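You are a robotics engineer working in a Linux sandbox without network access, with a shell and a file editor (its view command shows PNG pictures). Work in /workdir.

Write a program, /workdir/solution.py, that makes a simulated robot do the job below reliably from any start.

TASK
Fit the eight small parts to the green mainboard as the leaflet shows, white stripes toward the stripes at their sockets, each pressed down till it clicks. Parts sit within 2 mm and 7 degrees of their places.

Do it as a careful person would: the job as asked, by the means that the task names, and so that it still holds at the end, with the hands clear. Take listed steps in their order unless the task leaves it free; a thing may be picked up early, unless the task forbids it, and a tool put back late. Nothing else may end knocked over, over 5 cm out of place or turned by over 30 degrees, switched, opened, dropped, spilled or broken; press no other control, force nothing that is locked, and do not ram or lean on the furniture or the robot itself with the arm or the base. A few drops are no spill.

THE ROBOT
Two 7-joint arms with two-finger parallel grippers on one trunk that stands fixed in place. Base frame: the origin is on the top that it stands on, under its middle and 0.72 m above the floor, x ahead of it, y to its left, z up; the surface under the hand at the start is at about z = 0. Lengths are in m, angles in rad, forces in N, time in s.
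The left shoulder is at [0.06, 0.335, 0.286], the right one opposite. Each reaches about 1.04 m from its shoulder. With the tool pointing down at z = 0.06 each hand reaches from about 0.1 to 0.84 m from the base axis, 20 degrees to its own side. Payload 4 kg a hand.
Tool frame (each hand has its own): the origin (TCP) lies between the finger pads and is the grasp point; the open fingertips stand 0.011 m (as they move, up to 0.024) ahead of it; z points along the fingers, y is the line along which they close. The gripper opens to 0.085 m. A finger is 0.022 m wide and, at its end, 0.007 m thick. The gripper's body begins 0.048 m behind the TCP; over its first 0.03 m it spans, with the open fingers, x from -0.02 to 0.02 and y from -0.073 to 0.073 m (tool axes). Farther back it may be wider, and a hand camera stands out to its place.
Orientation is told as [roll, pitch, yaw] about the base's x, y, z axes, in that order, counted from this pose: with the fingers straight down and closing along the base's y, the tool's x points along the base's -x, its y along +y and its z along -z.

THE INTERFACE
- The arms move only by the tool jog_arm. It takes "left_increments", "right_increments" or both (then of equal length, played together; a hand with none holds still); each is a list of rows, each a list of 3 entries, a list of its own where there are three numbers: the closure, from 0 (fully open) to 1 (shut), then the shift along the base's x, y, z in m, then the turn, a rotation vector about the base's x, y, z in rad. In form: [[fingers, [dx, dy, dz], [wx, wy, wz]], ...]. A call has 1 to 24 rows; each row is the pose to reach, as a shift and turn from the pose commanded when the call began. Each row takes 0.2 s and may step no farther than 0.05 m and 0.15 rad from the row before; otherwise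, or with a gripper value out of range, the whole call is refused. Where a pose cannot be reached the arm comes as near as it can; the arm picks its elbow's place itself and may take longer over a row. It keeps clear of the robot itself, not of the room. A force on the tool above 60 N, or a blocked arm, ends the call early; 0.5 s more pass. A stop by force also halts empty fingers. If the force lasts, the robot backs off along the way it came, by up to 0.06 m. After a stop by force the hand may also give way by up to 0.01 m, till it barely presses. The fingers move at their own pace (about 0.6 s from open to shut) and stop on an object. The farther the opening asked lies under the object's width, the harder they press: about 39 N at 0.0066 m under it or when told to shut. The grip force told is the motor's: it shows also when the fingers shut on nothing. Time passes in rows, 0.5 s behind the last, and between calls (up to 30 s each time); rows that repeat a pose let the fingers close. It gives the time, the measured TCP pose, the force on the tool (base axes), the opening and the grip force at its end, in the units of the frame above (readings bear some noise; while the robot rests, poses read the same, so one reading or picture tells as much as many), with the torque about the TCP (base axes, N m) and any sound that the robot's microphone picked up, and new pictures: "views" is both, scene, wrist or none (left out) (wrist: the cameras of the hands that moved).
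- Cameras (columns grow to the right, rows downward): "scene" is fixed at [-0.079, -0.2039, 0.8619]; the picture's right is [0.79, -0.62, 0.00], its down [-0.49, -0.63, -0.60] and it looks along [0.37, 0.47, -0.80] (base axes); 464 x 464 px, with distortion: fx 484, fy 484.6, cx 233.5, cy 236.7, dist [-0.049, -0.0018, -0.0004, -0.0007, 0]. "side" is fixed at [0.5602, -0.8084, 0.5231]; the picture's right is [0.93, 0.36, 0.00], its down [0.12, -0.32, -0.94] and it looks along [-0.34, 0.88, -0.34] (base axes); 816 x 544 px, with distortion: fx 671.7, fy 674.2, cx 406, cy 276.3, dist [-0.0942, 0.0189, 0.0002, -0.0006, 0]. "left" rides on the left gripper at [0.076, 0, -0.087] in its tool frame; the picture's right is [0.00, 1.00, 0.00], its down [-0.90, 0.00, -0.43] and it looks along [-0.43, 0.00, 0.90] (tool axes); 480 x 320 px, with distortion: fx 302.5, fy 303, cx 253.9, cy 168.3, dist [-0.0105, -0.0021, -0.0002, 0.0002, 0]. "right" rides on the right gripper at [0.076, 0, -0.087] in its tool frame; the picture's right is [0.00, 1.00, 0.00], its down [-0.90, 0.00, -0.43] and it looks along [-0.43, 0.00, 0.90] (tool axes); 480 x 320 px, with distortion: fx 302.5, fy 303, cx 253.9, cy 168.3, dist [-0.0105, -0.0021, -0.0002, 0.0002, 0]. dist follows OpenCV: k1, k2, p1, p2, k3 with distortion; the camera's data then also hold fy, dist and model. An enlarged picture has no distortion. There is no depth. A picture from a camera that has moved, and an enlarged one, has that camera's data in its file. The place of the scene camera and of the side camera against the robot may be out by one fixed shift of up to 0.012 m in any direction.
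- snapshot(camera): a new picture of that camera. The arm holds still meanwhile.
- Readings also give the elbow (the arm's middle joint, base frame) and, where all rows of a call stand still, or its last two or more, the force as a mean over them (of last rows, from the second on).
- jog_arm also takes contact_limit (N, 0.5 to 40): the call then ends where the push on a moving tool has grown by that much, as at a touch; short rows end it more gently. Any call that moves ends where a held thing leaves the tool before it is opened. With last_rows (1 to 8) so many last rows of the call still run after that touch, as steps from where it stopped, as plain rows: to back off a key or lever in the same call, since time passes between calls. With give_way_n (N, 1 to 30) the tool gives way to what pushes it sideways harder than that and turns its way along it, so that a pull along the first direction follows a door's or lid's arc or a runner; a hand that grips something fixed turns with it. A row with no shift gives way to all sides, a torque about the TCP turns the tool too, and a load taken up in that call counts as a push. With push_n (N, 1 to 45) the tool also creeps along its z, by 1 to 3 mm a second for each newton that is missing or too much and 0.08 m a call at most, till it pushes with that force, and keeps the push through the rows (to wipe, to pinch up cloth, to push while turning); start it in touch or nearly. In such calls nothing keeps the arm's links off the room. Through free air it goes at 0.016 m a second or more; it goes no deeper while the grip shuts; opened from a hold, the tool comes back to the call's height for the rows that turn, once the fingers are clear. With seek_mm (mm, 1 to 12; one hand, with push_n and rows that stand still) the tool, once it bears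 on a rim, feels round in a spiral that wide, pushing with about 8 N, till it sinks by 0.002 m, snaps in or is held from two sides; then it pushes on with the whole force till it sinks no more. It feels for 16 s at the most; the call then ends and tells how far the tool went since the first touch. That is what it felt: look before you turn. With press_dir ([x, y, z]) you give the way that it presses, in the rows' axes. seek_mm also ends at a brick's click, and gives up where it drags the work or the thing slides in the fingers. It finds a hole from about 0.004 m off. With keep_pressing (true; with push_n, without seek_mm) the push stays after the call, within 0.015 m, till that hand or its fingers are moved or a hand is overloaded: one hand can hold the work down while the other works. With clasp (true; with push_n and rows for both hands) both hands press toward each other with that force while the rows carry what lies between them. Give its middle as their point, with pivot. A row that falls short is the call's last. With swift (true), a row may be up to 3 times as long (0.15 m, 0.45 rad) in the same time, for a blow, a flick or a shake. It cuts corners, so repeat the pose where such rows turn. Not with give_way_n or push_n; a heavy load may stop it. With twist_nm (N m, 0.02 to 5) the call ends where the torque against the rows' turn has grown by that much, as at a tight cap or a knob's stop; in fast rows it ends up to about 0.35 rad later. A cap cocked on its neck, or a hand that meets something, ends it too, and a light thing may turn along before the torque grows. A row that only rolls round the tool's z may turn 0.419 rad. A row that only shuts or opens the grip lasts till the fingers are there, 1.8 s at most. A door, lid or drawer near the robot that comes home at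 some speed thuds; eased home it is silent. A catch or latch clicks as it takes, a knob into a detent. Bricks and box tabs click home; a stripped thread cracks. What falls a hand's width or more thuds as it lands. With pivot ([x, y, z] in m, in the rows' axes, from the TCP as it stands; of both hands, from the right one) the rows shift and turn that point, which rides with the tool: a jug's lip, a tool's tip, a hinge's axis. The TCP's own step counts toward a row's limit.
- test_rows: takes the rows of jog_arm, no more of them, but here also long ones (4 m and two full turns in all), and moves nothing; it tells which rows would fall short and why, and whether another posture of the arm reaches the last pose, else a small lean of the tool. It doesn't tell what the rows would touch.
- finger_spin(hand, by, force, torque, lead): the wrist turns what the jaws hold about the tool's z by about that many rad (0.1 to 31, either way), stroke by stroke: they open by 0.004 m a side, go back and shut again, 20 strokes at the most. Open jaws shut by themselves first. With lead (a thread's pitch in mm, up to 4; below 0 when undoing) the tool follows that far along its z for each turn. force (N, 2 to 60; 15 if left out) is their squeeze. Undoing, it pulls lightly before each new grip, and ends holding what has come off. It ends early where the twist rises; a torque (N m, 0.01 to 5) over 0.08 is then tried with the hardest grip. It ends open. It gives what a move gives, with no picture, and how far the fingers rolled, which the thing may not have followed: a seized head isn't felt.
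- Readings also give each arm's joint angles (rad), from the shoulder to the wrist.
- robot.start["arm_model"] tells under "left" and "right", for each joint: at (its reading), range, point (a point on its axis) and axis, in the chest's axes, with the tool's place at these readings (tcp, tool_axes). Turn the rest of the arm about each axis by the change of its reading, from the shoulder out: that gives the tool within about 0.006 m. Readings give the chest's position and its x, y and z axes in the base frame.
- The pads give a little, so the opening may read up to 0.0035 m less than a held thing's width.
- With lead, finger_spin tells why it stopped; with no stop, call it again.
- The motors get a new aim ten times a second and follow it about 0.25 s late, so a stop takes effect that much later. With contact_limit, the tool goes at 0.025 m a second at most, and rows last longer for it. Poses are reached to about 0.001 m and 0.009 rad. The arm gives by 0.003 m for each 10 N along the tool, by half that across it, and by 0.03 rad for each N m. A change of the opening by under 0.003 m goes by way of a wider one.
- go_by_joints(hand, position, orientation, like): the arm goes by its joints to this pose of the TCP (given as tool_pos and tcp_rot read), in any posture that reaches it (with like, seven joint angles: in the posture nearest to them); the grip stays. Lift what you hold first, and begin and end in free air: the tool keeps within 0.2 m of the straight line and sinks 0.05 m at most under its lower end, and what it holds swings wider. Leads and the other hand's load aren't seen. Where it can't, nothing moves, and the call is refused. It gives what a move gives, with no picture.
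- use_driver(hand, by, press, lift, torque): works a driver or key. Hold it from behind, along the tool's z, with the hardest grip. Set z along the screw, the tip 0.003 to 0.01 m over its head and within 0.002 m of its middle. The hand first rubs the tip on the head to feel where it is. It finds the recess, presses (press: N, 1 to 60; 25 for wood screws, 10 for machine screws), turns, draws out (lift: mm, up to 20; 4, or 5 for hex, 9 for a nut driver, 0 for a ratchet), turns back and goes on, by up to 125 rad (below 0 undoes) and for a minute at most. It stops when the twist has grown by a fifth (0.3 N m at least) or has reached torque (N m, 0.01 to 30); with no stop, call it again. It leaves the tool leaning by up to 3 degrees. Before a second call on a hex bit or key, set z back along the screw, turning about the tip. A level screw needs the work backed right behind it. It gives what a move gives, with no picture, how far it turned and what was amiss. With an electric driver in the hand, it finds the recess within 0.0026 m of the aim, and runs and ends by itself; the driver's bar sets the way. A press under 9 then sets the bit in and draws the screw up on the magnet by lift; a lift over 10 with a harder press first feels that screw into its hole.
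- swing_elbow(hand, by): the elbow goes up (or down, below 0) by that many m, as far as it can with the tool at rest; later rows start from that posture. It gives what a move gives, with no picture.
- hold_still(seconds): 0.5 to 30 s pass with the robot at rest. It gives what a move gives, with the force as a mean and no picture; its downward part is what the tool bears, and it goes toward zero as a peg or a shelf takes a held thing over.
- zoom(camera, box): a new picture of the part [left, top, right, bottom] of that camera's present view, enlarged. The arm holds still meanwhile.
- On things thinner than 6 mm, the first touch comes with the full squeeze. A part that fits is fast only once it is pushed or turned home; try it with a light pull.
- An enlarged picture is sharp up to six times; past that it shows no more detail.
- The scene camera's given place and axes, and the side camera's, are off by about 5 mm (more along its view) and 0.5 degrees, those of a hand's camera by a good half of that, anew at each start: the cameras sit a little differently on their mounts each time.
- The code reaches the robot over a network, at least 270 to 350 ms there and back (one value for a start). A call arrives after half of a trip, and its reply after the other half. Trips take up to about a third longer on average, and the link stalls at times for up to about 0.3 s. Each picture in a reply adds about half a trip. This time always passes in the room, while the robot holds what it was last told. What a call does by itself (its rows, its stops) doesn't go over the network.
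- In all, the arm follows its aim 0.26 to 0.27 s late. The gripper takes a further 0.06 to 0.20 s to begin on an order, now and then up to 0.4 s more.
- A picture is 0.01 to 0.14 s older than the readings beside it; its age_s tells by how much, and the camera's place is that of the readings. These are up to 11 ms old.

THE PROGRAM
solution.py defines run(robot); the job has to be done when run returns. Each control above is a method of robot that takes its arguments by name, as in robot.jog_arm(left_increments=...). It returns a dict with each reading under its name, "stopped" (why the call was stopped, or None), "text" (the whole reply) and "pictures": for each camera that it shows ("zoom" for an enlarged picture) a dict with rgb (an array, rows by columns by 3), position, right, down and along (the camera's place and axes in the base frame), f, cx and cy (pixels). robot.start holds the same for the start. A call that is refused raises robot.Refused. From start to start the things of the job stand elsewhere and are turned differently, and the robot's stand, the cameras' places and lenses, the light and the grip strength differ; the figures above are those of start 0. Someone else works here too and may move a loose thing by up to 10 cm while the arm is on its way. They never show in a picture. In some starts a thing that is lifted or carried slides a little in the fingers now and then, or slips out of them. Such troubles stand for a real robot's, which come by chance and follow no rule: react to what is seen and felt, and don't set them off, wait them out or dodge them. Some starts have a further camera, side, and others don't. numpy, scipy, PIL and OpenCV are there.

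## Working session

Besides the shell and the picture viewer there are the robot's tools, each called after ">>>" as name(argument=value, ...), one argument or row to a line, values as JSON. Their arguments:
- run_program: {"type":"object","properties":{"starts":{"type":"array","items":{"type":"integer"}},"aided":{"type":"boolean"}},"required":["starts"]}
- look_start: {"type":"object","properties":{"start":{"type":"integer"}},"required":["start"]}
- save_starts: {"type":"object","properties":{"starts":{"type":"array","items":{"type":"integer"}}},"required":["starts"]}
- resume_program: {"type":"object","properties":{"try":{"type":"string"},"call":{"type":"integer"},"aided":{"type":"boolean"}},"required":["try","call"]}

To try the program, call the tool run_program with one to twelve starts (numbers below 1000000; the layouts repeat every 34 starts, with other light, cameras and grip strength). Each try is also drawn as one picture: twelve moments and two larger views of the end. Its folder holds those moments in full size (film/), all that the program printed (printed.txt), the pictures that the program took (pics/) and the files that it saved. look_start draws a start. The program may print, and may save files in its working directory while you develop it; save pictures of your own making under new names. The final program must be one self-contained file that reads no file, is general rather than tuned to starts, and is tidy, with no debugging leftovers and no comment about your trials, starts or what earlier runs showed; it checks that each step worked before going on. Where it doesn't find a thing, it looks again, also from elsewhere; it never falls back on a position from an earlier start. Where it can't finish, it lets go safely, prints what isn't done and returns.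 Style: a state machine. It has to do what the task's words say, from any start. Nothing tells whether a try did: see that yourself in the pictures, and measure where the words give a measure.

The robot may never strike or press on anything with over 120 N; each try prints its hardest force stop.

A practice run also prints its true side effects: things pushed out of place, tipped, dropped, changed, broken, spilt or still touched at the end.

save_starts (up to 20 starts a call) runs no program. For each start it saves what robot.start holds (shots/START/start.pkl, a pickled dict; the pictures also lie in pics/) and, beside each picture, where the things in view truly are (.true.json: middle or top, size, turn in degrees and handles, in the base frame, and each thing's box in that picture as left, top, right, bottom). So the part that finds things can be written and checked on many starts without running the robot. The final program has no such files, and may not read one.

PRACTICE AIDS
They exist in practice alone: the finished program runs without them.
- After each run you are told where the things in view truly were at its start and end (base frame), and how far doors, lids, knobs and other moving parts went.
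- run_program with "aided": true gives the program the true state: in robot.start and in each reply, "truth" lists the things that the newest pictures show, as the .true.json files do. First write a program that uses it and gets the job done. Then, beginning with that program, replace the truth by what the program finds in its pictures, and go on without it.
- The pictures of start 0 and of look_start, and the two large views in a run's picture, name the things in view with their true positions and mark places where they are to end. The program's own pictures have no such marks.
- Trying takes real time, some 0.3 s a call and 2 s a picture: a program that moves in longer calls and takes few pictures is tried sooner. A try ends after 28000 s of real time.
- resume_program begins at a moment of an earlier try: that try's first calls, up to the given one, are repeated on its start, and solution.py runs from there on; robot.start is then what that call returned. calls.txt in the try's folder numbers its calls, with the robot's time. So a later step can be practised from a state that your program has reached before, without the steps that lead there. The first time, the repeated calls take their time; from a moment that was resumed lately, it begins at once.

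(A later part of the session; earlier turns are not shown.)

```bash
cd /workdir; ls; wc -l src/*.py dev/hook.py; cat dev/build.sh; ls runs
```

```text
dev
pics
runs
shots
solution.py
src
start0
view
    78 src/a_head.py
    81 src/b_shape.py
    98 src/c_models.py
   182 src/d_view.py
    32 src/e_search.py
   171 src/f_find.py
   177 src/g_arm.py
   428 src/h_plan.py
   131 src/i_rig.py
   502 src/j_job.py
    77 dev/hook.py
  1957 total
#!/bin/sh
cd /workdir; cat src/*.py > solution.py
[ "$1" = final ] || cat dev/hook.py >> solution.py
[ -n "$2" ] && echo "$2" >> solution.py
python3 -c "import solution"; rm -rf __pycache__
003_start4
004_start4
005_start0
006_start0
007_start4
008_start4
009_start4
```

```bash
cd /workdir; cat src/a_head.py src/b_shape.py src/c_models.py
```

```text
"""Fits the eight small parts to the mainboard in the leaflet's order.

Vision: the board and the parts are box models whose colours and edges are matched to the
hand cameras' pictures; each hand camera is calibrated on the board. Motion: grasps, postures
and paths are chosen with an arm model and a clearance model. The job is the state machine Job.
Poses are 4 x 4 matrices in the base frame; the box models are written in mm.
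"""
import dataclasses
import enum
import functools
import itertools
import math

import cv2
import numpy as np
from scipy.optimize import least_squares
from scipy.sparse.csgraph import dijkstra
from scipy.spatial import ConvexHull
from scipy.spatial.transform import Rotation

MM = 0.001
X, Y, Z = np.eye(3)
HANDS = ("left", "right")


def other_hand(hand):
    return {"left": "right", "right": "left"}.get(hand)


def turn(vector):
    return cv2.Rodrigues(np.asarray(vector, float))[0]


def turn_vector(matrix):
    return Rotation.from_matrix(matrix[:3, :3]).as_rotvec()


def pose(position=(0, 0, 0), rotation=None):
    out = np.eye(4)
    out[:3, 3] = position
    if rotation is not None:
        out[:3, :3] = rotation
    return out


def inverse(frame):
    return pose(-frame[:3, :3].T @ frame[:3, 3], frame[:3, :3].T)


def apply(frame, points):
    return np.asarray(points) @ frame[:3, :3].T + frame[:3, 3]


def shifted(frame, shift):
    return pose(frame[:3, 3] + shift, frame[:3, :3])


def level(frame):
    """The frame laid flat on the table."""
    return pose(frame[:3, 3] * (1, 1, 0), turn(math.atan2(frame[1, 0], frame[0, 0]) * Z))


def nudged(frame, step, pivot):
    """The frame shifted by step[:3] and turned by step[3:] about the pivot."""
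    rotation = turn(step[3:])
    return pose(pivot + step[:3] + rotation @ (frame[:3, 3] - pivot), rotation @ frame[:3, :3])


def apart(first, second):
    """Distance and angle between two poses."""
    cosine = (np.trace(first[:3, :3].T @ second[:3, :3]) - 1) / 2
    return np.linalg.norm(first[:3, 3] - second[:3, 3]), math.acos(np.clip(cosine, -1, 1))


def unit(vectors):
    return vectors / np.maximum(np.linalg.norm(vectors, axis=-1, keepdims=True), 1e-12)


# ---------------------------------------------------------------- box models

COLOURS = {
    "table": (165, 150, 122), "white": (215, 213, 210), "black": (32, 32, 32),
    "blue": (38, 80, 150), "navy": (40, 52, 115), "red": (150, 32, 28),
    "orange": (205, 105, 38), "green": (60, 150, 68), "yellow": (205, 172, 35),
    "grey": (88, 90, 94), "brass": (125, 95, 35), "metal": (165, 165, 168),
    "pcb": (28, 90, 48), "ivory": (185, 180, 160), "print": (110, 150, 110), "hand": (40, 40, 40),
}
MATERIAL = {name: index for index, name in enumerate(COLOURS)}


def box(material, x, y, width, depth, foot, top, fillet=0.0):
    return (MATERIAL[material], x - width / 2, y - depth / 2, foot,
            x + width / 2, y + depth / 2, top, fillet)


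def decal(material, x, y, width, depth, height):
    return box(material, x, y, width, depth, height - 0.02, height + 0.06)


class Shape:
    """Axis-parallel boxes with a material each, and sample points along their edges."""

    def __init__(self, boxes, pitch=1.2):
        table = np.array(boxes, float)
        self.material = table[:, 0].astype(int)
        self.low, self.high, self.fillet = table[:, 1:4] * MM, table[:, 4:7] * MM, table[:, 7] * MM
        self.bounds = np.array([self.low.min(0), self.high.max(0)])
        self.centre = self.bounds.mean(0)
        self.size = self.bounds[1] - self.bounds[0]
        self.radius = np.linalg.norm(self.size) / 2
        self.corners = np.array([corner for low, high in zip(self.low, self.high)
                                 for corner in itertools.product(*zip(low, high))])
        rows = []
        for index, size in enumerate(self.high - self.low):
            ends = [(0.5,) if length < 0.15 * MM else (0, 1) for length in size]
            for axis in range(3):
                count = int(size[axis] / (pitch * MM) + 0.3)
                ends_here = ends[:axis] + [(np.arange(count) + 0.5) / max(count, 1)] + ends[axis + 1:]
                rows += [(index, axis) + share for share in itertools.product(*ends_here)]
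        rows = np.reshape(rows, (-1, 5))
        self.owner, self.share = rows[:, 0].astype(int), rows[:, 2:]
        self.tangent = np.eye(3)[rows[:, 1].astype(int)]
        self.outward = (2 * self.share - 1) * (1 - self.tangent)
        self.points = self.low[self.owner] + self.share * (self.high - self.low)[self.owner]

    def cast(self, origin, rays):
        """Range, box and face axis of what each ray meets first; the range is inf at a miss."""
        with np.errstate(divide="ignore", invalid="ignore"):
            slope = (1 / rays).astype(np.float32)
            low, high = (self.low - origin).astype(np.float32), (self.high - origin).astype(np.float32)
            entries, leave = [], np.inf
            for axis in range(3):
                first, second = slope[:, axis, None] * low[:, axis], slope[:, axis, None] * high[:, axis]
                entries.append(np.minimum(first, second))
                leave = np.minimum(leave, np.maximum(first, second))
            enter = np.maximum(np.maximum(entries[0], entries[1]), entries[2])
            enter = np.where((enter <= leave) & (enter > 0), enter, np.inf)
        rows, hit = np.arange(len(rays)), enter.argmin(1)
        return enter[rows, hit], hit, np.argmax([entry[rows, hit] for entry in entries], axis=0)


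def cast_scene(bodies, origin, rays):
    """Range, material, face axis and body of the first hit among (shape, pose) bodies."""
    count = len(rays)
    reach, material = np.full(count, np.inf), np.zeros(count, int)
    face, body = np.zeros(count, int), np.full(count, -1)
    for index, (shape, frame) in enumerate(bodies):
        start, local = apply(inverse(frame), origin), rays @ frame[:3, :3]
        middle = shape.centre - start
        near = np.flatnonzero(middle @ middle - (local @ middle) ** 2 < shape.radius ** 2)
        if len(near):
            distance, hit, axis = shape.cast(start, local[near])
            first = distance < reach[near]
            near = near[first]
            reach[near], material[near] = distance[first], shape.material[hit[first]]
            face[near], body[near] = axis[first], index
    return reach, material, face, body


# ---------------------------------------------------------------- the things of the job


class Kind:
    """A type of part. Its origin is under its pins, z is up and the stripe lies toward -y."""

    def __init__(self, name, colour, plug, boxes, symmetric=False):
        self.name, self.colour, self.plug, self.symmetric = name, colour, plug * MM, symmetric
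        self.shape = Shape(boxes)
        self.rough = Shape([row for row in boxes if max(row[4] - row[1], row[5] - row[2]) > 1], 2.0)
        self.top = self.shape.bounds[1, 2]
        volume = np.prod(self.shape.high - self.shape.low, axis=1)
        self.middle = volume @ (self.shape.high + self.shape.low) / (2 * volume.sum())
        self.rests = self.stable_rests()

    def stable_rests(self):
        """The poses in which it can rest on the table over the origin, the usual one first."""
        planes = ConvexHull(self.shape.corners).equations
        heights = -(planes[:, :3] @ self.middle + planes[:, 3])
        downs = []
        for plane, height in zip(planes, heights):
            foot = self.middle + height * plane[:3]
            fresh = all(plane[:3] @ other < 0.98 for other in downs)
            if fresh and np.max(planes[:, :3] @ foot + planes[:, 3]) < 1e-6:
                downs.append(plane[:3])
        downs.sort(key=lambda down: down @ (Y if self.symmetric else Z))
        rests = []
        for down in downs:
            rotation = Rotation.align_vectors([-Z], [down])[0].as_matrix()
            position = -rotation @ self.shape.centre
            position[2] = -(self.shape.corners @ rotation[2]).min()
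            rests.append(pose(position, rotation))
        return rests


def module(pcb, sink, width, depth, row, pins, fins, sink_y, sink_width, sink_depth, top):
    boxes = [box(pcb, 0, 0, width, depth, 8.5, 10.1),
             decal("white", 0, 1.8 - depth / 2, width - 1.9, 2.65, 10.1),
             box(sink, 0, sink_y, sink_width, sink_depth, 10.1, 12.1)]
    boxes += [box(sink, x, sink_y, 1.0, sink_depth, 12.1, top)
              for x in np.linspace(-0.5, 0.5, fins) * (sink_width - 1)]
    for x in (-row, row):
        boxes.append(box("black", x, 0, 2.54, 2.54 * pins, 6, 8.5))
        boxes += [box("brass", x, y, 0.7, 0.7, 0, 6) for y in (np.arange(pins) - (pins - 1) / 2) * 2.54]
    return boxes


def connector(colour, width, poles):
    boxes = [box(colour, 0, 0, width, 13, 7, 21, 0.5), box(colour, 0, 0.3, width - 2.5, 8.4, 0, 7),
             decal("white", 0, -4.5, width - 2.3, 2.65, 21)]
    return boxes + [box("black", x, -6.5, 3, 0.1, 11, 14.8)
                    for x in (np.arange(poles) - (poles - 1) / 2) * width / poles]


DRIVER = Kind("driver module", "blue", 6, module("navy", "blue", 15.3, 22, 6.35, 8, 5, 1.6, 14, 14, 23.1))
PROCESSOR = Kind("processor module", "red", 6, module("red", "red", 21, 42, 8.9, 15, 7, -1, 18.9, 18.4, 20.1)
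                 + [box("metal", 0, 17.9, 8.2, 5.7, 10.1, 13.2, 0.9)])
RELAY = Kind("relay", "grey", 8, [
    box("grey", 0, 0, 24, 26, 8, 33, 1.2), decal("white", 0, -10, 19.2, 2.65, 33),
    box("brass", -7.5, 6, 0.8, 6.3, 0, 8), box("brass", -7.5, -7, 0.8, 6.3, 0, 8),
    box("brass", 7.5, -7, 0.8, 6.3, 0, 8), box("brass", 5, 8, 6.3, 0.8, 0, 8)])
FUSE = Kind("flat fuse", "yellow", 6.5, [
    box("yellow", 0, 0, 19, 5, 16.5, 19, 0.5), box("yellow", 0, 0, 18.35, 4, 6.5, 16.5, 0.5),
    box("metal", -4.7, 0, 4.9, 0.7, 0, 6.5), box("metal", 4.7, 0, 4.9, 0.7, 0, 6.5)], symmetric=True)
MOTOR = Kind("motor connector", "green", 7, connector("green", 20.3, 4))
POWER = Kind("power connector", "orange", 7, connector("orange", 15.2, 2))
HOLDER = Kind("fuse holder", "black", 0, [box("black", 0, 0, 34, 28, 0, 13, 1.0)])
KINDS = (DRIVER, PROCESSOR, RELAY, FUSE, MOTOR, POWER)

# The sockets in the leaflet's order: part, colour, x, y, width, depth, top (board frame, mm).
SOCKETS = (
    (DRIVER, "ivory", -56, 26, 18.8, 23.9, 25.5), (DRIVER, "ivory", -18, 26, 18.8, 23.9, 25.5),
    (DRIVER, "ivory", 20, 26, 18.8, 23.9, 25.5), (PROCESSOR, "ivory", -54, -23, 23.7, 43, 25.5),
    (RELAY, "ivory", 60, 25, 26.9, 29, 27.5), (FUSE, "ivory", -17, -28, 22.8, 8.9, 26.5),
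    (MOTOR, "green", 22, -30, 23.9, 13.9, 26.5), (POWER, "orange", 60, -30, 18.9, 13.9, 26.5))
PCB_TOP = 18.0


def board_boxes():
    boxes = [box("pcb", 0, 0, 169.9, 109.9, PCB_TOP - 1.6, PCB_TOP)]
    for kind, colour, x, y, width, depth, top in SOCKETS:
        boxes.append(box(colour, x, y, width, depth, PCB_TOP, top))
        if not kind.symmetric:
            boxes.append(decal("white", x, y - depth / 2 - 2.52, width - 1.65, 2.7, PCB_TOP))
    chips = ((-20, -8, 9, 7), (6, -10, 5, 4), (30, -9, 10, 6), (52, -10, 4, 6), (70, -10, 6, 4))
    return boxes + [box("black", *chip, PCB_TOP, PCB_TOP + 1.2) for chip in chips]


BOARD, ROUGH_BOARD = Shape(board_boxes(), 1.5), Shape(board_boxes(), 5.0)
BASE_PLATE = Shape([box("metal", 0, 0, 200, 126, 0, 6)], 100)

# The leaflet's sheet with its larger pictures, and how the sheet leans on its foot edge.
LEAFLET = Shape([box("white", 0, 148.5, 420, 297, -1, 0), decal("pcb", 150, 65, 88, 56, 0),
                 decal("pcb", 48, 66, 66, 34, 0), decal("pcb", -153, 201, 66, 36, 0),
                 decal("print", -108, 56, 188, 92, 0), decal("print", 90, 172, 150, 62, 0)], 8.0)
LEAN = pose(rotation=turn(math.radians(63) * X))
```

```bash
cd /workdir; cat src/d_view.py src/e_search.py src/f_find.py
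```

```text
# ---------------------------------------------------------------- pictures and edge fitting

TONE_AXES = np.array([[1, -1, 0], [0.5, 0.5, -1], [1 / 3, 1 / 3, 1 / 3]], np.float32)


def tone(rgb):
    """Red-green, yellow-blue and brightness on a log scale, where light and cast only add."""
    return np.log(np.asarray(rgb, np.float32) + 6) @ TONE_AXES.T


TONES = tone(list(COLOURS.values()))


def sample(image, pixels):
    """Bilinear values of an image at pixels (rows, columns, 2)."""
    return cv2.remap(image, pixels.astype(np.float32), None, cv2.INTER_LINEAR,
                     borderMode=cv2.BORDER_REPLICATE)


class View:
    """A picture with its camera; `cover` lists the bodies of the hand that hide part of it."""

    def __init__(self, picture, frame=None, cover=()):
        self.rgb = cv2.GaussianBlur(np.asarray(picture["rgb"], np.float32), (0, 0), 0.6)
        self.focal = np.array([picture["f"], picture.get("fy", picture["f"])])
        self.middle = np.array([picture["cx"], picture["cy"]])
        self.distortion = np.array(picture.get("dist", np.zeros(5)), float)
        self.size = np.array(self.rgb.shape[1::-1])
        self.frame = told_camera(picture) if frame is None else frame
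        self.cover = list(cover)

    @property
    def eye(self):
        return self.frame[:3, 3]

    def project(self, points):
        local = (points - self.eye) @ self.frame[:3, :3]
        flat = np.clip(local[..., :2] / np.maximum(local[..., 2:], 1e-3), -1.5, 1.5)
        x, y = flat[..., 0], flat[..., 1]
        k1, k2, p1, p2, k3 = self.distortion
        square = x * x + y * y
        scale = 1 + square * (k1 + square * (k2 + square * k3))
        bent = np.stack([x * scale + 2 * p1 * x * y + p2 * (square + 2 * x * x),
                         y * scale + 2 * p2 * x * y + p1 * (square + 2 * y * y)], -1)
        return bent * self.focal + self.middle - 0.5

    def rays(self, pixels):
        flat = (np.reshape(pixels, (-1, 1, 2)) + 0.5 - self.middle) / self.focal
        flat = cv2.undistortPoints(flat.astype(float), np.eye(3), self.distortion)[:, 0]
        return unit(np.column_stack([flat, np.ones(len(flat))])) @ self.frame[:3, :3].T

    def on_plane(self, pixels, height):
        rays = self.rays(pixels)
        return self.eye + rays * (height - self.eye[2]) / np.minimum(rays[:, 2:], -1e-3)

    def holds(self, pixels, margin=2):
        return np.all((pixels >= margin) & (pixels <= self.size - 1 - margin), axis=-1)

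    def pixel_size(self, point):
        return max((point - self.eye) @ self.frame[:3, 2], 0.02) / self.focal[0]


def told_camera(picture):
    axes = np.array([picture["right"], picture["down"], picture["along"]], float).T
    return pose(picture["position"], Rotation.from_matrix(axes).as_matrix())


class Outline:
    """The edge points of a shape that one view shows, with the contrast expected across each."""

    def __init__(self, view, shape, frame, others=()):
        self.view = view
        points = apply(frame, shape.points)
        index = np.flatnonzero(view.holds(view.project(points), 4))
        bodies = [(shape, frame)] + list(others) + view.cover
        distance = np.linalg.norm(points[index] - view.eye, axis=1)
        sight = (points[index] - view.eye) / distance[:, None]
        index = index[cast_scene(bodies, view.eye, sight)[0] > distance - 0.4 * MM]
        points, sight = points[index], unit(points[index] - view.eye)
        across = np.cross(shape.tangent[index] @ frame[:3, :3].T, sight)
        lengthwise = np.linalg.norm(across, axis=1)
        across = unit(across)
        gap = max(0.2 * MM, 0.9 * view.pixel_size(apply(frame, shape.centre)))
        sides = [cast_scene(bodies, view.eye, unit(points + side * gap * across - view.eye))
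                 for side in (1, -1)]
        (range_a, material_a, face_a, body_a), (range_b, material_b, face_b, body_b) = sides
        leap = np.abs(np.minimum(range_a, 9) - np.minimum(range_b, 9)) > 6 * gap + 1.5 * MM
        keep = (material_a != material_b) | (face_a != face_b) | leap
        keep &= ((body_a == 0) | (body_b == 0)) & (lengthwise > 0.3)
        contrast = (TONES[material_a] - TONES[material_b]) * (1, 1, 0.7)
        strength = np.linalg.norm(contrast, axis=1)
        shiny = (material_a == MATERIAL["metal"]) | (material_b == MATERIAL["metal"])
        certain = (strength > 0.3) & ~shiny
        outward, fillet = shape.outward[index], shape.fillet[shape.owner[index]]
        local_across = across @ frame[:3, :3]
        facing = outward * (sight @ frame[:3, :3])
        rim = (facing.max(1) > 0) & (facing.min(1) < 0)
        side = np.sign(np.sum(outward * local_across, axis=1))[:, None]
        bulge = np.where(rim[:, None], side * local_across, unit(outward))
        self.index = index[keep]
        self.offset = (fillet[:, None] * (bulge - outward))[keep]
        self.points = shape.points[self.index] + self.offset
        self.across = local_across[keep]
        self.contrast = (unit(contrast) * certain[:, None])[keep]
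        self.weight = (lengthwise * np.where(certain, 1.0, np.where(rim, 0.4, 0.15)))[keep]

    def measure(self, frame, reach):
        """Finds each edge within reach: the plane through the eye that holds it, and a weight."""
        view = self.view
        points, across = apply(frame, self.points), self.across @ frame[:3, :3].T
        if not len(points):
            return points, np.zeros(0)
        sight = unit(points - view.eye)
        pixel = view.pixel_size(points.mean(0))
        step = max(0.5 * pixel, reach / 14)
        count = max(int(reach / step), 3) + 3
        offsets = np.arange(-count, count + 1) * step
        centre = view.project(points)
        normal = (view.project(points + MM * across) - centre) / MM
        along = (view.project(points + MM * np.cross(sight, across)) - centre) / MM
        line = centre[:, None] + offsets[:, None] * normal[:, None]
        profile = sum(sample(view.rgb, line + slide * MM * along[:, None]) for slide in (-0.35, 0, 0.35)) / 3
        ahead, behind = profile[:, 4:], profile[:, :-4]
        slope = np.linalg.norm(profile[:, 3:-1] - profile[:, 1:-3] + 0.5 * (ahead - behind), axis=2)
        change = (tone(ahead) - tone(behind)) * (1, 1, 0.7)
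        agreement = np.einsum("nkc,nc->nk", unit(change), self.contrast)
        agreement = np.where(self.contrast.any(1)[:, None], np.clip(0.3 + 1.5 * agreement, 0, 1), 1)
        relative = slope / (np.linalg.norm(ahead + behind, axis=2) / 2 + 40)
        quality = relative ** 2 / (relative ** 2 + 0.13 ** 2) * agreement
        peak = (slope[:, 1:-1] >= slope[:, 2:]) & (slope[:, 1:-1] > slope[:, :-2])
        nearness = np.exp(-0.5 * (offsets[3:-3] / max(0.6 * reach, 1.5 * pixel)) ** 2)
        merit = quality[:, 1:-1] * peak * nearness
        rows, best = np.arange(len(points)), merit.argmax(1) + 1
        before, top, after = (slope[rows, best + k] for k in (-1, 0, 1))
        found = offsets[best + 2] + step * np.clip(0.5 * (after - before) / (2 * top - before - after + 1e-6), -1, 1)
        weight = self.weight * quality[rows, best] * peak[rows, best - 1]
        seen = unit(points + found[:, None] * across - view.eye)
        return unit(across - np.sum(across * seen, axis=1)[:, None] * seen), weight


def fit_edges(views, shape, frame, slack, reaches, others=(), prior=None):
    """Refines a pose on the edges seen; returns it with the share of edges that agree.

    The columns of `slack` (6 x n) are the shifts and turns about the shape's centre that the
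    pose may take, each as long as its standard deviation from the prior (default: the guess).
    """
    prior = frame if prior is None else prior
    pivot = apply(prior, shape.centre)
    start = np.concatenate([apply(frame, shape.centre) - pivot, turn_vector(frame @ inverse(prior))])
    state = np.linalg.lstsq(slack, start, rcond=None)[0]
    agreeing = total = 0.0
    for reach in reaches:
        outlines = [Outline(view, shape, frame, others) for view in views]
        for _ in range(2):
            measured = [outline.measure(frame, reach) for outline in outlines]
            for _ in range(3):
                centre = apply(frame, shape.centre)
                matrix, vector = np.eye(len(state)), -state
                agreeing = total = 0.0
                for outline, (normal, weight) in zip(outlines, measured):
                    points = apply(frame, outline.points)
                    error = np.sum(normal * (points - outline.view.eye), axis=1)
                    pixel = outline.view.pixel_size(centre)
                    scale = max(0.3 * reach, 0.12 * MM, 0.4 * pixel)
                    trust = weight / (1 + (error / scale) ** 2) ** 2 / (2.5 * scale) ** 2
                    rows = np.hstack([normal, np.cross(points - centre, normal)]) @ slack
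                    matrix += rows.T @ (rows * trust[:, None])
                    vector -= rows.T @ (error * trust)
                    agreeing += np.sum(weight * np.exp(-0.5 * (error / max(0.25 * MM, 0.7 * pixel)) ** 2))
                    total += outline.weight.sum()
                state = state + np.linalg.solve(matrix, vector)
                frame = nudged(prior, slack @ state, pivot)
    return frame, agreeing / (total + 5)


def slack_of(shifts, turns, axes=np.eye(3)):
    """Slack with these standard deviations (m, rad) along and about the columns of `axes`."""
    slack = np.zeros((6, 6))
    slack[:3, :3], slack[3:, 3:] = axes * shifts, axes * turns
    return slack


# ---------------------------------------------------------------- coarse search


def edge_field(view, blur):
    """Gradients of the three tones, levelled so that faint and strong edges count alike."""
    tones = tone(cv2.GaussianBlur(view.rgb, (0, 0), blur)) * np.float32([1, 1, 0.7])
    field = np.concatenate([cv2.Sobel(tones, -1, 1, 0), cv2.Sobel(tones, -1, 0, 1)], -1) * blur / 8
    return field / np.sqrt(np.sum(field ** 2, axis=-1, keepdims=True) + 0.05 ** 2)


def search(view, shape, guesses, span, grain, others=()):
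    """Slides each guessed pose over its plane; returns (score, pose) pairs, the best first."""
    pixel = view.pixel_size(apply(guesses[0], shape.centre))
    field = edge_field(view, max(grain / pixel, 1.0))
    steps = np.arange(-span, span + 1e-9, max(0.8 * grain, pixel)) / pixel
    slides = np.stack(np.meshgrid(steps, steps), -1).reshape(-1, 2)
    results = []
    for guess in guesses:
        outline = Outline(view, shape, guess, others)
        points = apply(guess, outline.points)
        pixels = view.project(points)
        normal = unit(view.project(points + MM * outline.across @ guess[:3, :3].T) - pixels)
        pattern = np.hstack([outline.contrast * normal[:, :1], outline.contrast * normal[:, 1:]])
        weight = outline.weight * outline.contrast.any(1)
        spots = np.clip(np.rint(pixels[:, None] + slides).astype(int), 0, view.size - 1)
        scores = np.einsum("nkc,nc->k", field[spots[..., 1], spots[..., 0]], pattern * weight[:, None])
        centre = apply(guess, shape.centre)
        before, after = view.on_plane(view.project(centre) + [(0, 0), slides[scores.argmax()]], centre[2])
        results.append((scores.max() / (weight.sum() + 8), shifted(guess, after - before)))
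    return sorted(results, key=lambda result: -result[0])


# ---------------------------------------------------------------- finding things

FINE = np.array([2, 1, 0.6]) * MM
SEARCH_AREA = ((-0.45, 0.38), (-0.36, 0.34))    # about the board, in its frame


def top_down(view, frame, area, pitch):
    """A grid of points in a frame's plane, their tones in the view, and which are in the picture."""
    grid = np.meshgrid(*[np.arange(low, high, pitch) for low, high in area], [0.0])
    points = apply(frame, np.stack(grid, -1)[:, :, 0])
    pixels = view.project(points)
    inside = view.holds(pixels) & ((points - view.eye) @ view.frame[:3, 2] > 0.03)
    return points, tone(sample(view.rgb, pixels)), inside


def peaks(response, window, least):
    """Cells where the response is the highest within the window, the strongest first."""
    response, cells = response.copy(), []
    while response.max() > least and len(cells) < 25:
        row, column = np.unravel_index(response.argmax(), response.shape)
        cells.append((row, column))
        response[max(row - window, 0):row + window + 1, max(column - window, 0):column + window + 1] = 0
    return cells


def best_fit(fits):
    return max(fits, key=lambda fit: fit[1], default=(None, 0.0))


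def refit_board(view, guess, span, others=()):
    """The board's pose near a guess and how well it agrees."""
    turns = [guess @ pose(rotation=turn(yaw * Z)) for yaw in (0, -0.04, 0.04)]
    guess = search(view, ROUGH_BOARD, turns, span, 0.0015, others)[0][1]
    slack = slack_of([0.008, 0.008, 0.005], [0.012, 0.012, 0.04])
    return fit_edges([view], BOARD, guess, slack, np.array([4, 2.5, 1.5, 1]) * MM, others)


def locate_board(view):
    """The board's pose, sought at the greenest patches of a view, and how well it agrees."""
    points, tones, inside = top_down(view, pose(PCB_TOP * MM * Z), ((-0.3, 1), (-1, 1)), 0.005)
    if not inside.any():
        return None, 0.0
    green = inside & (tones[..., 0] < np.median(tones[inside, 0]) - 0.4) & (tones[..., 2] > 2.8)
    slack, fits = slack_of([0.008, 0.008, 0.003], [0.006, 0.006, 0.06]), []
    for cell in peaks(cv2.GaussianBlur(green.astype(np.float32), (0, 0), 8), 20, 0.12)[:4]:
        turns = [pose(points[cell] * (1, 1, 0), turn(yaw * Z)) for yaw in np.radians(np.arange(0, 360, 6))]
        fits += [fit_edges([view], BOARD, guess, slack, np.array([5, 3, 2]) * MM)
                 for _, guess in search(view, ROUGH_BOARD, turns, 0.04, 0.0025)[:3]]
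        if best_fit(fits)[1] > 0.45:
            break
    return best_fit(fits)


def locate_leaflet(views, board):
    """The pose of the leaflet that leans behind the board and how well it agrees."""
    turns = [board @ pose((x, y, 0), turn(yaw * Z)) @ LEAN
             for x in np.arange(-0.15, 0.16, 0.06) for y in (0.14, 0.2, 0.26) for yaw in np.arange(-0.3, 0.31, 0.1)]
    showing = [view for view in views if view.holds(view.project(apply(board @ pose(0.2 * Y) @ LEAN, LEAFLET.points))).mean() > 0.2]
    guesses = [frame for view in showing[:3] for _, frame in search(view, LEAFLET, turns, 0.04, 0.006)[:4]]
    slack = slack_of([0.02, 0.02, 0.003], [0.01, 0.01, 0.06])
    return best_fit(fit_edges(views, LEAFLET, guess, slack, np.array([14, 8, 5]) * MM) for guess in guesses)


def likeness(difference, wanted):
    """How much a difference of tones from the ground is like the wanted one (0 to 1)."""
    weights = np.array([1, 1, 0.22])
    difference, wanted = difference * weights, wanted * weights
    square = np.sum(wanted ** 2, axis=-1)
    along = np.sum(difference * wanted, axis=-1) / (square + 1e-6)
    cosine = np.sum(unit(difference) * unit(wanted), axis=-1)
    return np.clip(2.5 * along - 0.5, 0, 1) * np.clip(3.5 - along, 0, 1) * np.exp((cosine - 1) / 0.07) * (square > 0.05)


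def spots(view, board, bodies, screens):
    """Where a view differs from the known bodies toward a kind's colour: (kind, place), clearest first.

    Nothing is sought behind the screens.
    """
    points, tones, inside = top_down(view, shifted(board, 0.012 * Z), SEARCH_AREA, 0.002)
    _, material, _, body = cast_scene(bodies + screens + view.cover, view.eye, unit(points[inside] - view.eye))
    expected, hidden = np.zeros(inside.shape, int), ~inside
    expected[inside], hidden[inside] = material, body >= len(bodies)
    table = ~hidden & (expected == MATERIAL["table"]) & (np.abs(apply(inverse(board), points)[..., 1]) < 0.25)
    if table.sum() < 400:
        return []
    cast = np.median(tones[table], axis=0) - TONES[MATERIAL["table"]]
    found = []
    for kind in KINDS + (HOLDER,):
        like = likeness(tones - cast - TONES[expected], TONES[MATERIAL[kind.colour]] - TONES[expected])
        like = like * ~cv2.dilate(np.uint8(hidden | (expected == MATERIAL[kind.colour])), np.ones((3, 3))).astype(bool)
        near, around = (cv2.GaussianBlur(like, (0, 0), size / 0.002) for size in (kind.shape.radius / 4, 0.025))
        response = near - 1.5 * around
        found += [(response[cell], kind, points[cell]) for cell in peaks(response, 10, 0.15)]
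    return [(kind, place) for _, kind, place in sorted(found, key=lambda spot: -spot[0])]


def distinct(results, count):
    """The best poses of a search that differ clearly in their turn."""
    frames = []
    for _, frame in results:
        if len(frames) < count and all(apart(frame, other)[1] > 0.3 for other in frames):
            frames.append(frame)
    return frames


def has_colour(view, kind, frame):
    """Whether the picture shows a coloured kind's hue where the part would be."""
    wanted = TONES[MATERIAL[kind.colour], :2]
    main = kind.shape.material == MATERIAL[kind.colour]
    shares = np.random.default_rng(0).random((30, main.sum(), 3))
    points = apply(frame, kind.shape.low[main] + shares * (kind.shape.high - kind.shape.low)[main])
    hues = tone(sample(view.rgb, view.project(points)))[..., :2]
    alike = (unit(hues) @ unit(wanted) > 0.85) & (hues @ wanted > 0.3 * wanted @ wanted)
    return np.linalg.norm(wanted) < 0.3 or alike.mean() > 0.3


def locate_part(view, kind, place, grounds, others):
    """The pose of a part seen near a place, resting at one of these heights, and how well it agrees."""
    fits, raised = [], max(grounds) > 0
    slack = slack_of([0.003, 0.003, 0.006], [0.25, 0.25, 0.15]) if raised else \
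        slack_of([0.003, 0.003, 0.0002], [0.002, 0.002, 0.15])
    for rests, favour in ((kind.rests[:1], 1.0), (kind.rests[1:], 0.88)):
        guesses = []
        for rest, ground in itertools.product(rests, grounds):
            foot = view.on_plane(view.project(place), ground + apply(rest, kind.shape.centre)[2])[0] * (1, 1, 0)
            guesses += [pose(foot + ground * Z, turn(yaw * Z)) @ rest for yaw in np.radians(np.arange(0, 360, 12))]
        frames = distinct(search(view, kind.rough, guesses, 0.012, 0.001), 4 + len(rests))
        if kind.symmetric:
            frames.append(nudged(frames[0], np.r_[0, 0, 0, math.pi * Z], apply(frames[0], kind.shape.centre)))
        for frame in frames:
            if has_colour(view, kind, frame):
                frame, agreement = fit_edges([view], kind.shape, frame, slack, np.r_[[3 * MM] * raised, FINE], others)
                fits.append((frame, favour * agreement))
        if not fits or best_fit(fits)[1] > 0.48:
            break
    return best_fit(fits)


def locate_held(view, kind, tool, held, others):
    """The pose of a part in the tool frame, sought near the last known one, and how well it agrees."""
    axes, guess = tool[:3, :3], tool @ held
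    slack = slack_of([0.002, 0.001, 0.002], [0.02, 0.08, 0.02], axes)
    frame, agreement = fit_edges([view], kind.shape, guess, slack, FINE, others)
    if agreement < 0.42:
        pinch = apply(tool, 0.016 * Z)
        guesses = [nudged(guess, np.r_[axes @ (x, 0, z), angle * axes[:, 1]], pinch)
                   for x in np.array([-4, 0, 4]) * MM for z in np.array([-4, 0, 4, 8]) * MM for angle in (-0.3, 0, 0.3)]
        rough = [fit_edges([view], kind.rough, start, slack, [3 * MM, 1.5 * MM], others) for start in guesses]
        moved = best_fit(fit_edges([view], kind.shape, start, slack, FINE, others)
                         for start, _ in sorted(rough, key=lambda fit: -fit[1])[:4])
        if moved[1] > 1.3 * agreement:
            frame, agreement = moved
    return inverse(tool) @ frame, agreement


def calibrate_mount(sightings, board):
    """The camera's pose on the hand and the board's pose, from (tool pose, board in camera) pairs."""
    def varied(frame, step):
        return frame @ pose(step[:3], turn(step[3:]))

    def misfit(steps):
        mount, frame = varied(NOMINAL_MOUNT, steps[:6]), varied(board, steps[6:])
        errors = [inverse(frame) @ tool @ mount @ seen for tool, seen in sightings]
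        return np.concatenate([np.r_[error[:3, 3] / 0.0003, turn_vector(error) / 0.004] for error in errors]
                              + [steps[:3] / 0.004, steps[3:6] / 0.008, [frame[2, 3] / 0.0005], frame[2, :2] / 0.002])

    result = least_squares(misfit, np.zeros(12), loss="soft_l1", f_scale=2.0, x_scale=0.001)
    scatter = np.abs(result.fun[:6 * len(sightings)]).max()
    return varied(NOMINAL_MOUNT, result.x[:6]), varied(board, result.x[6:]), scatter
```

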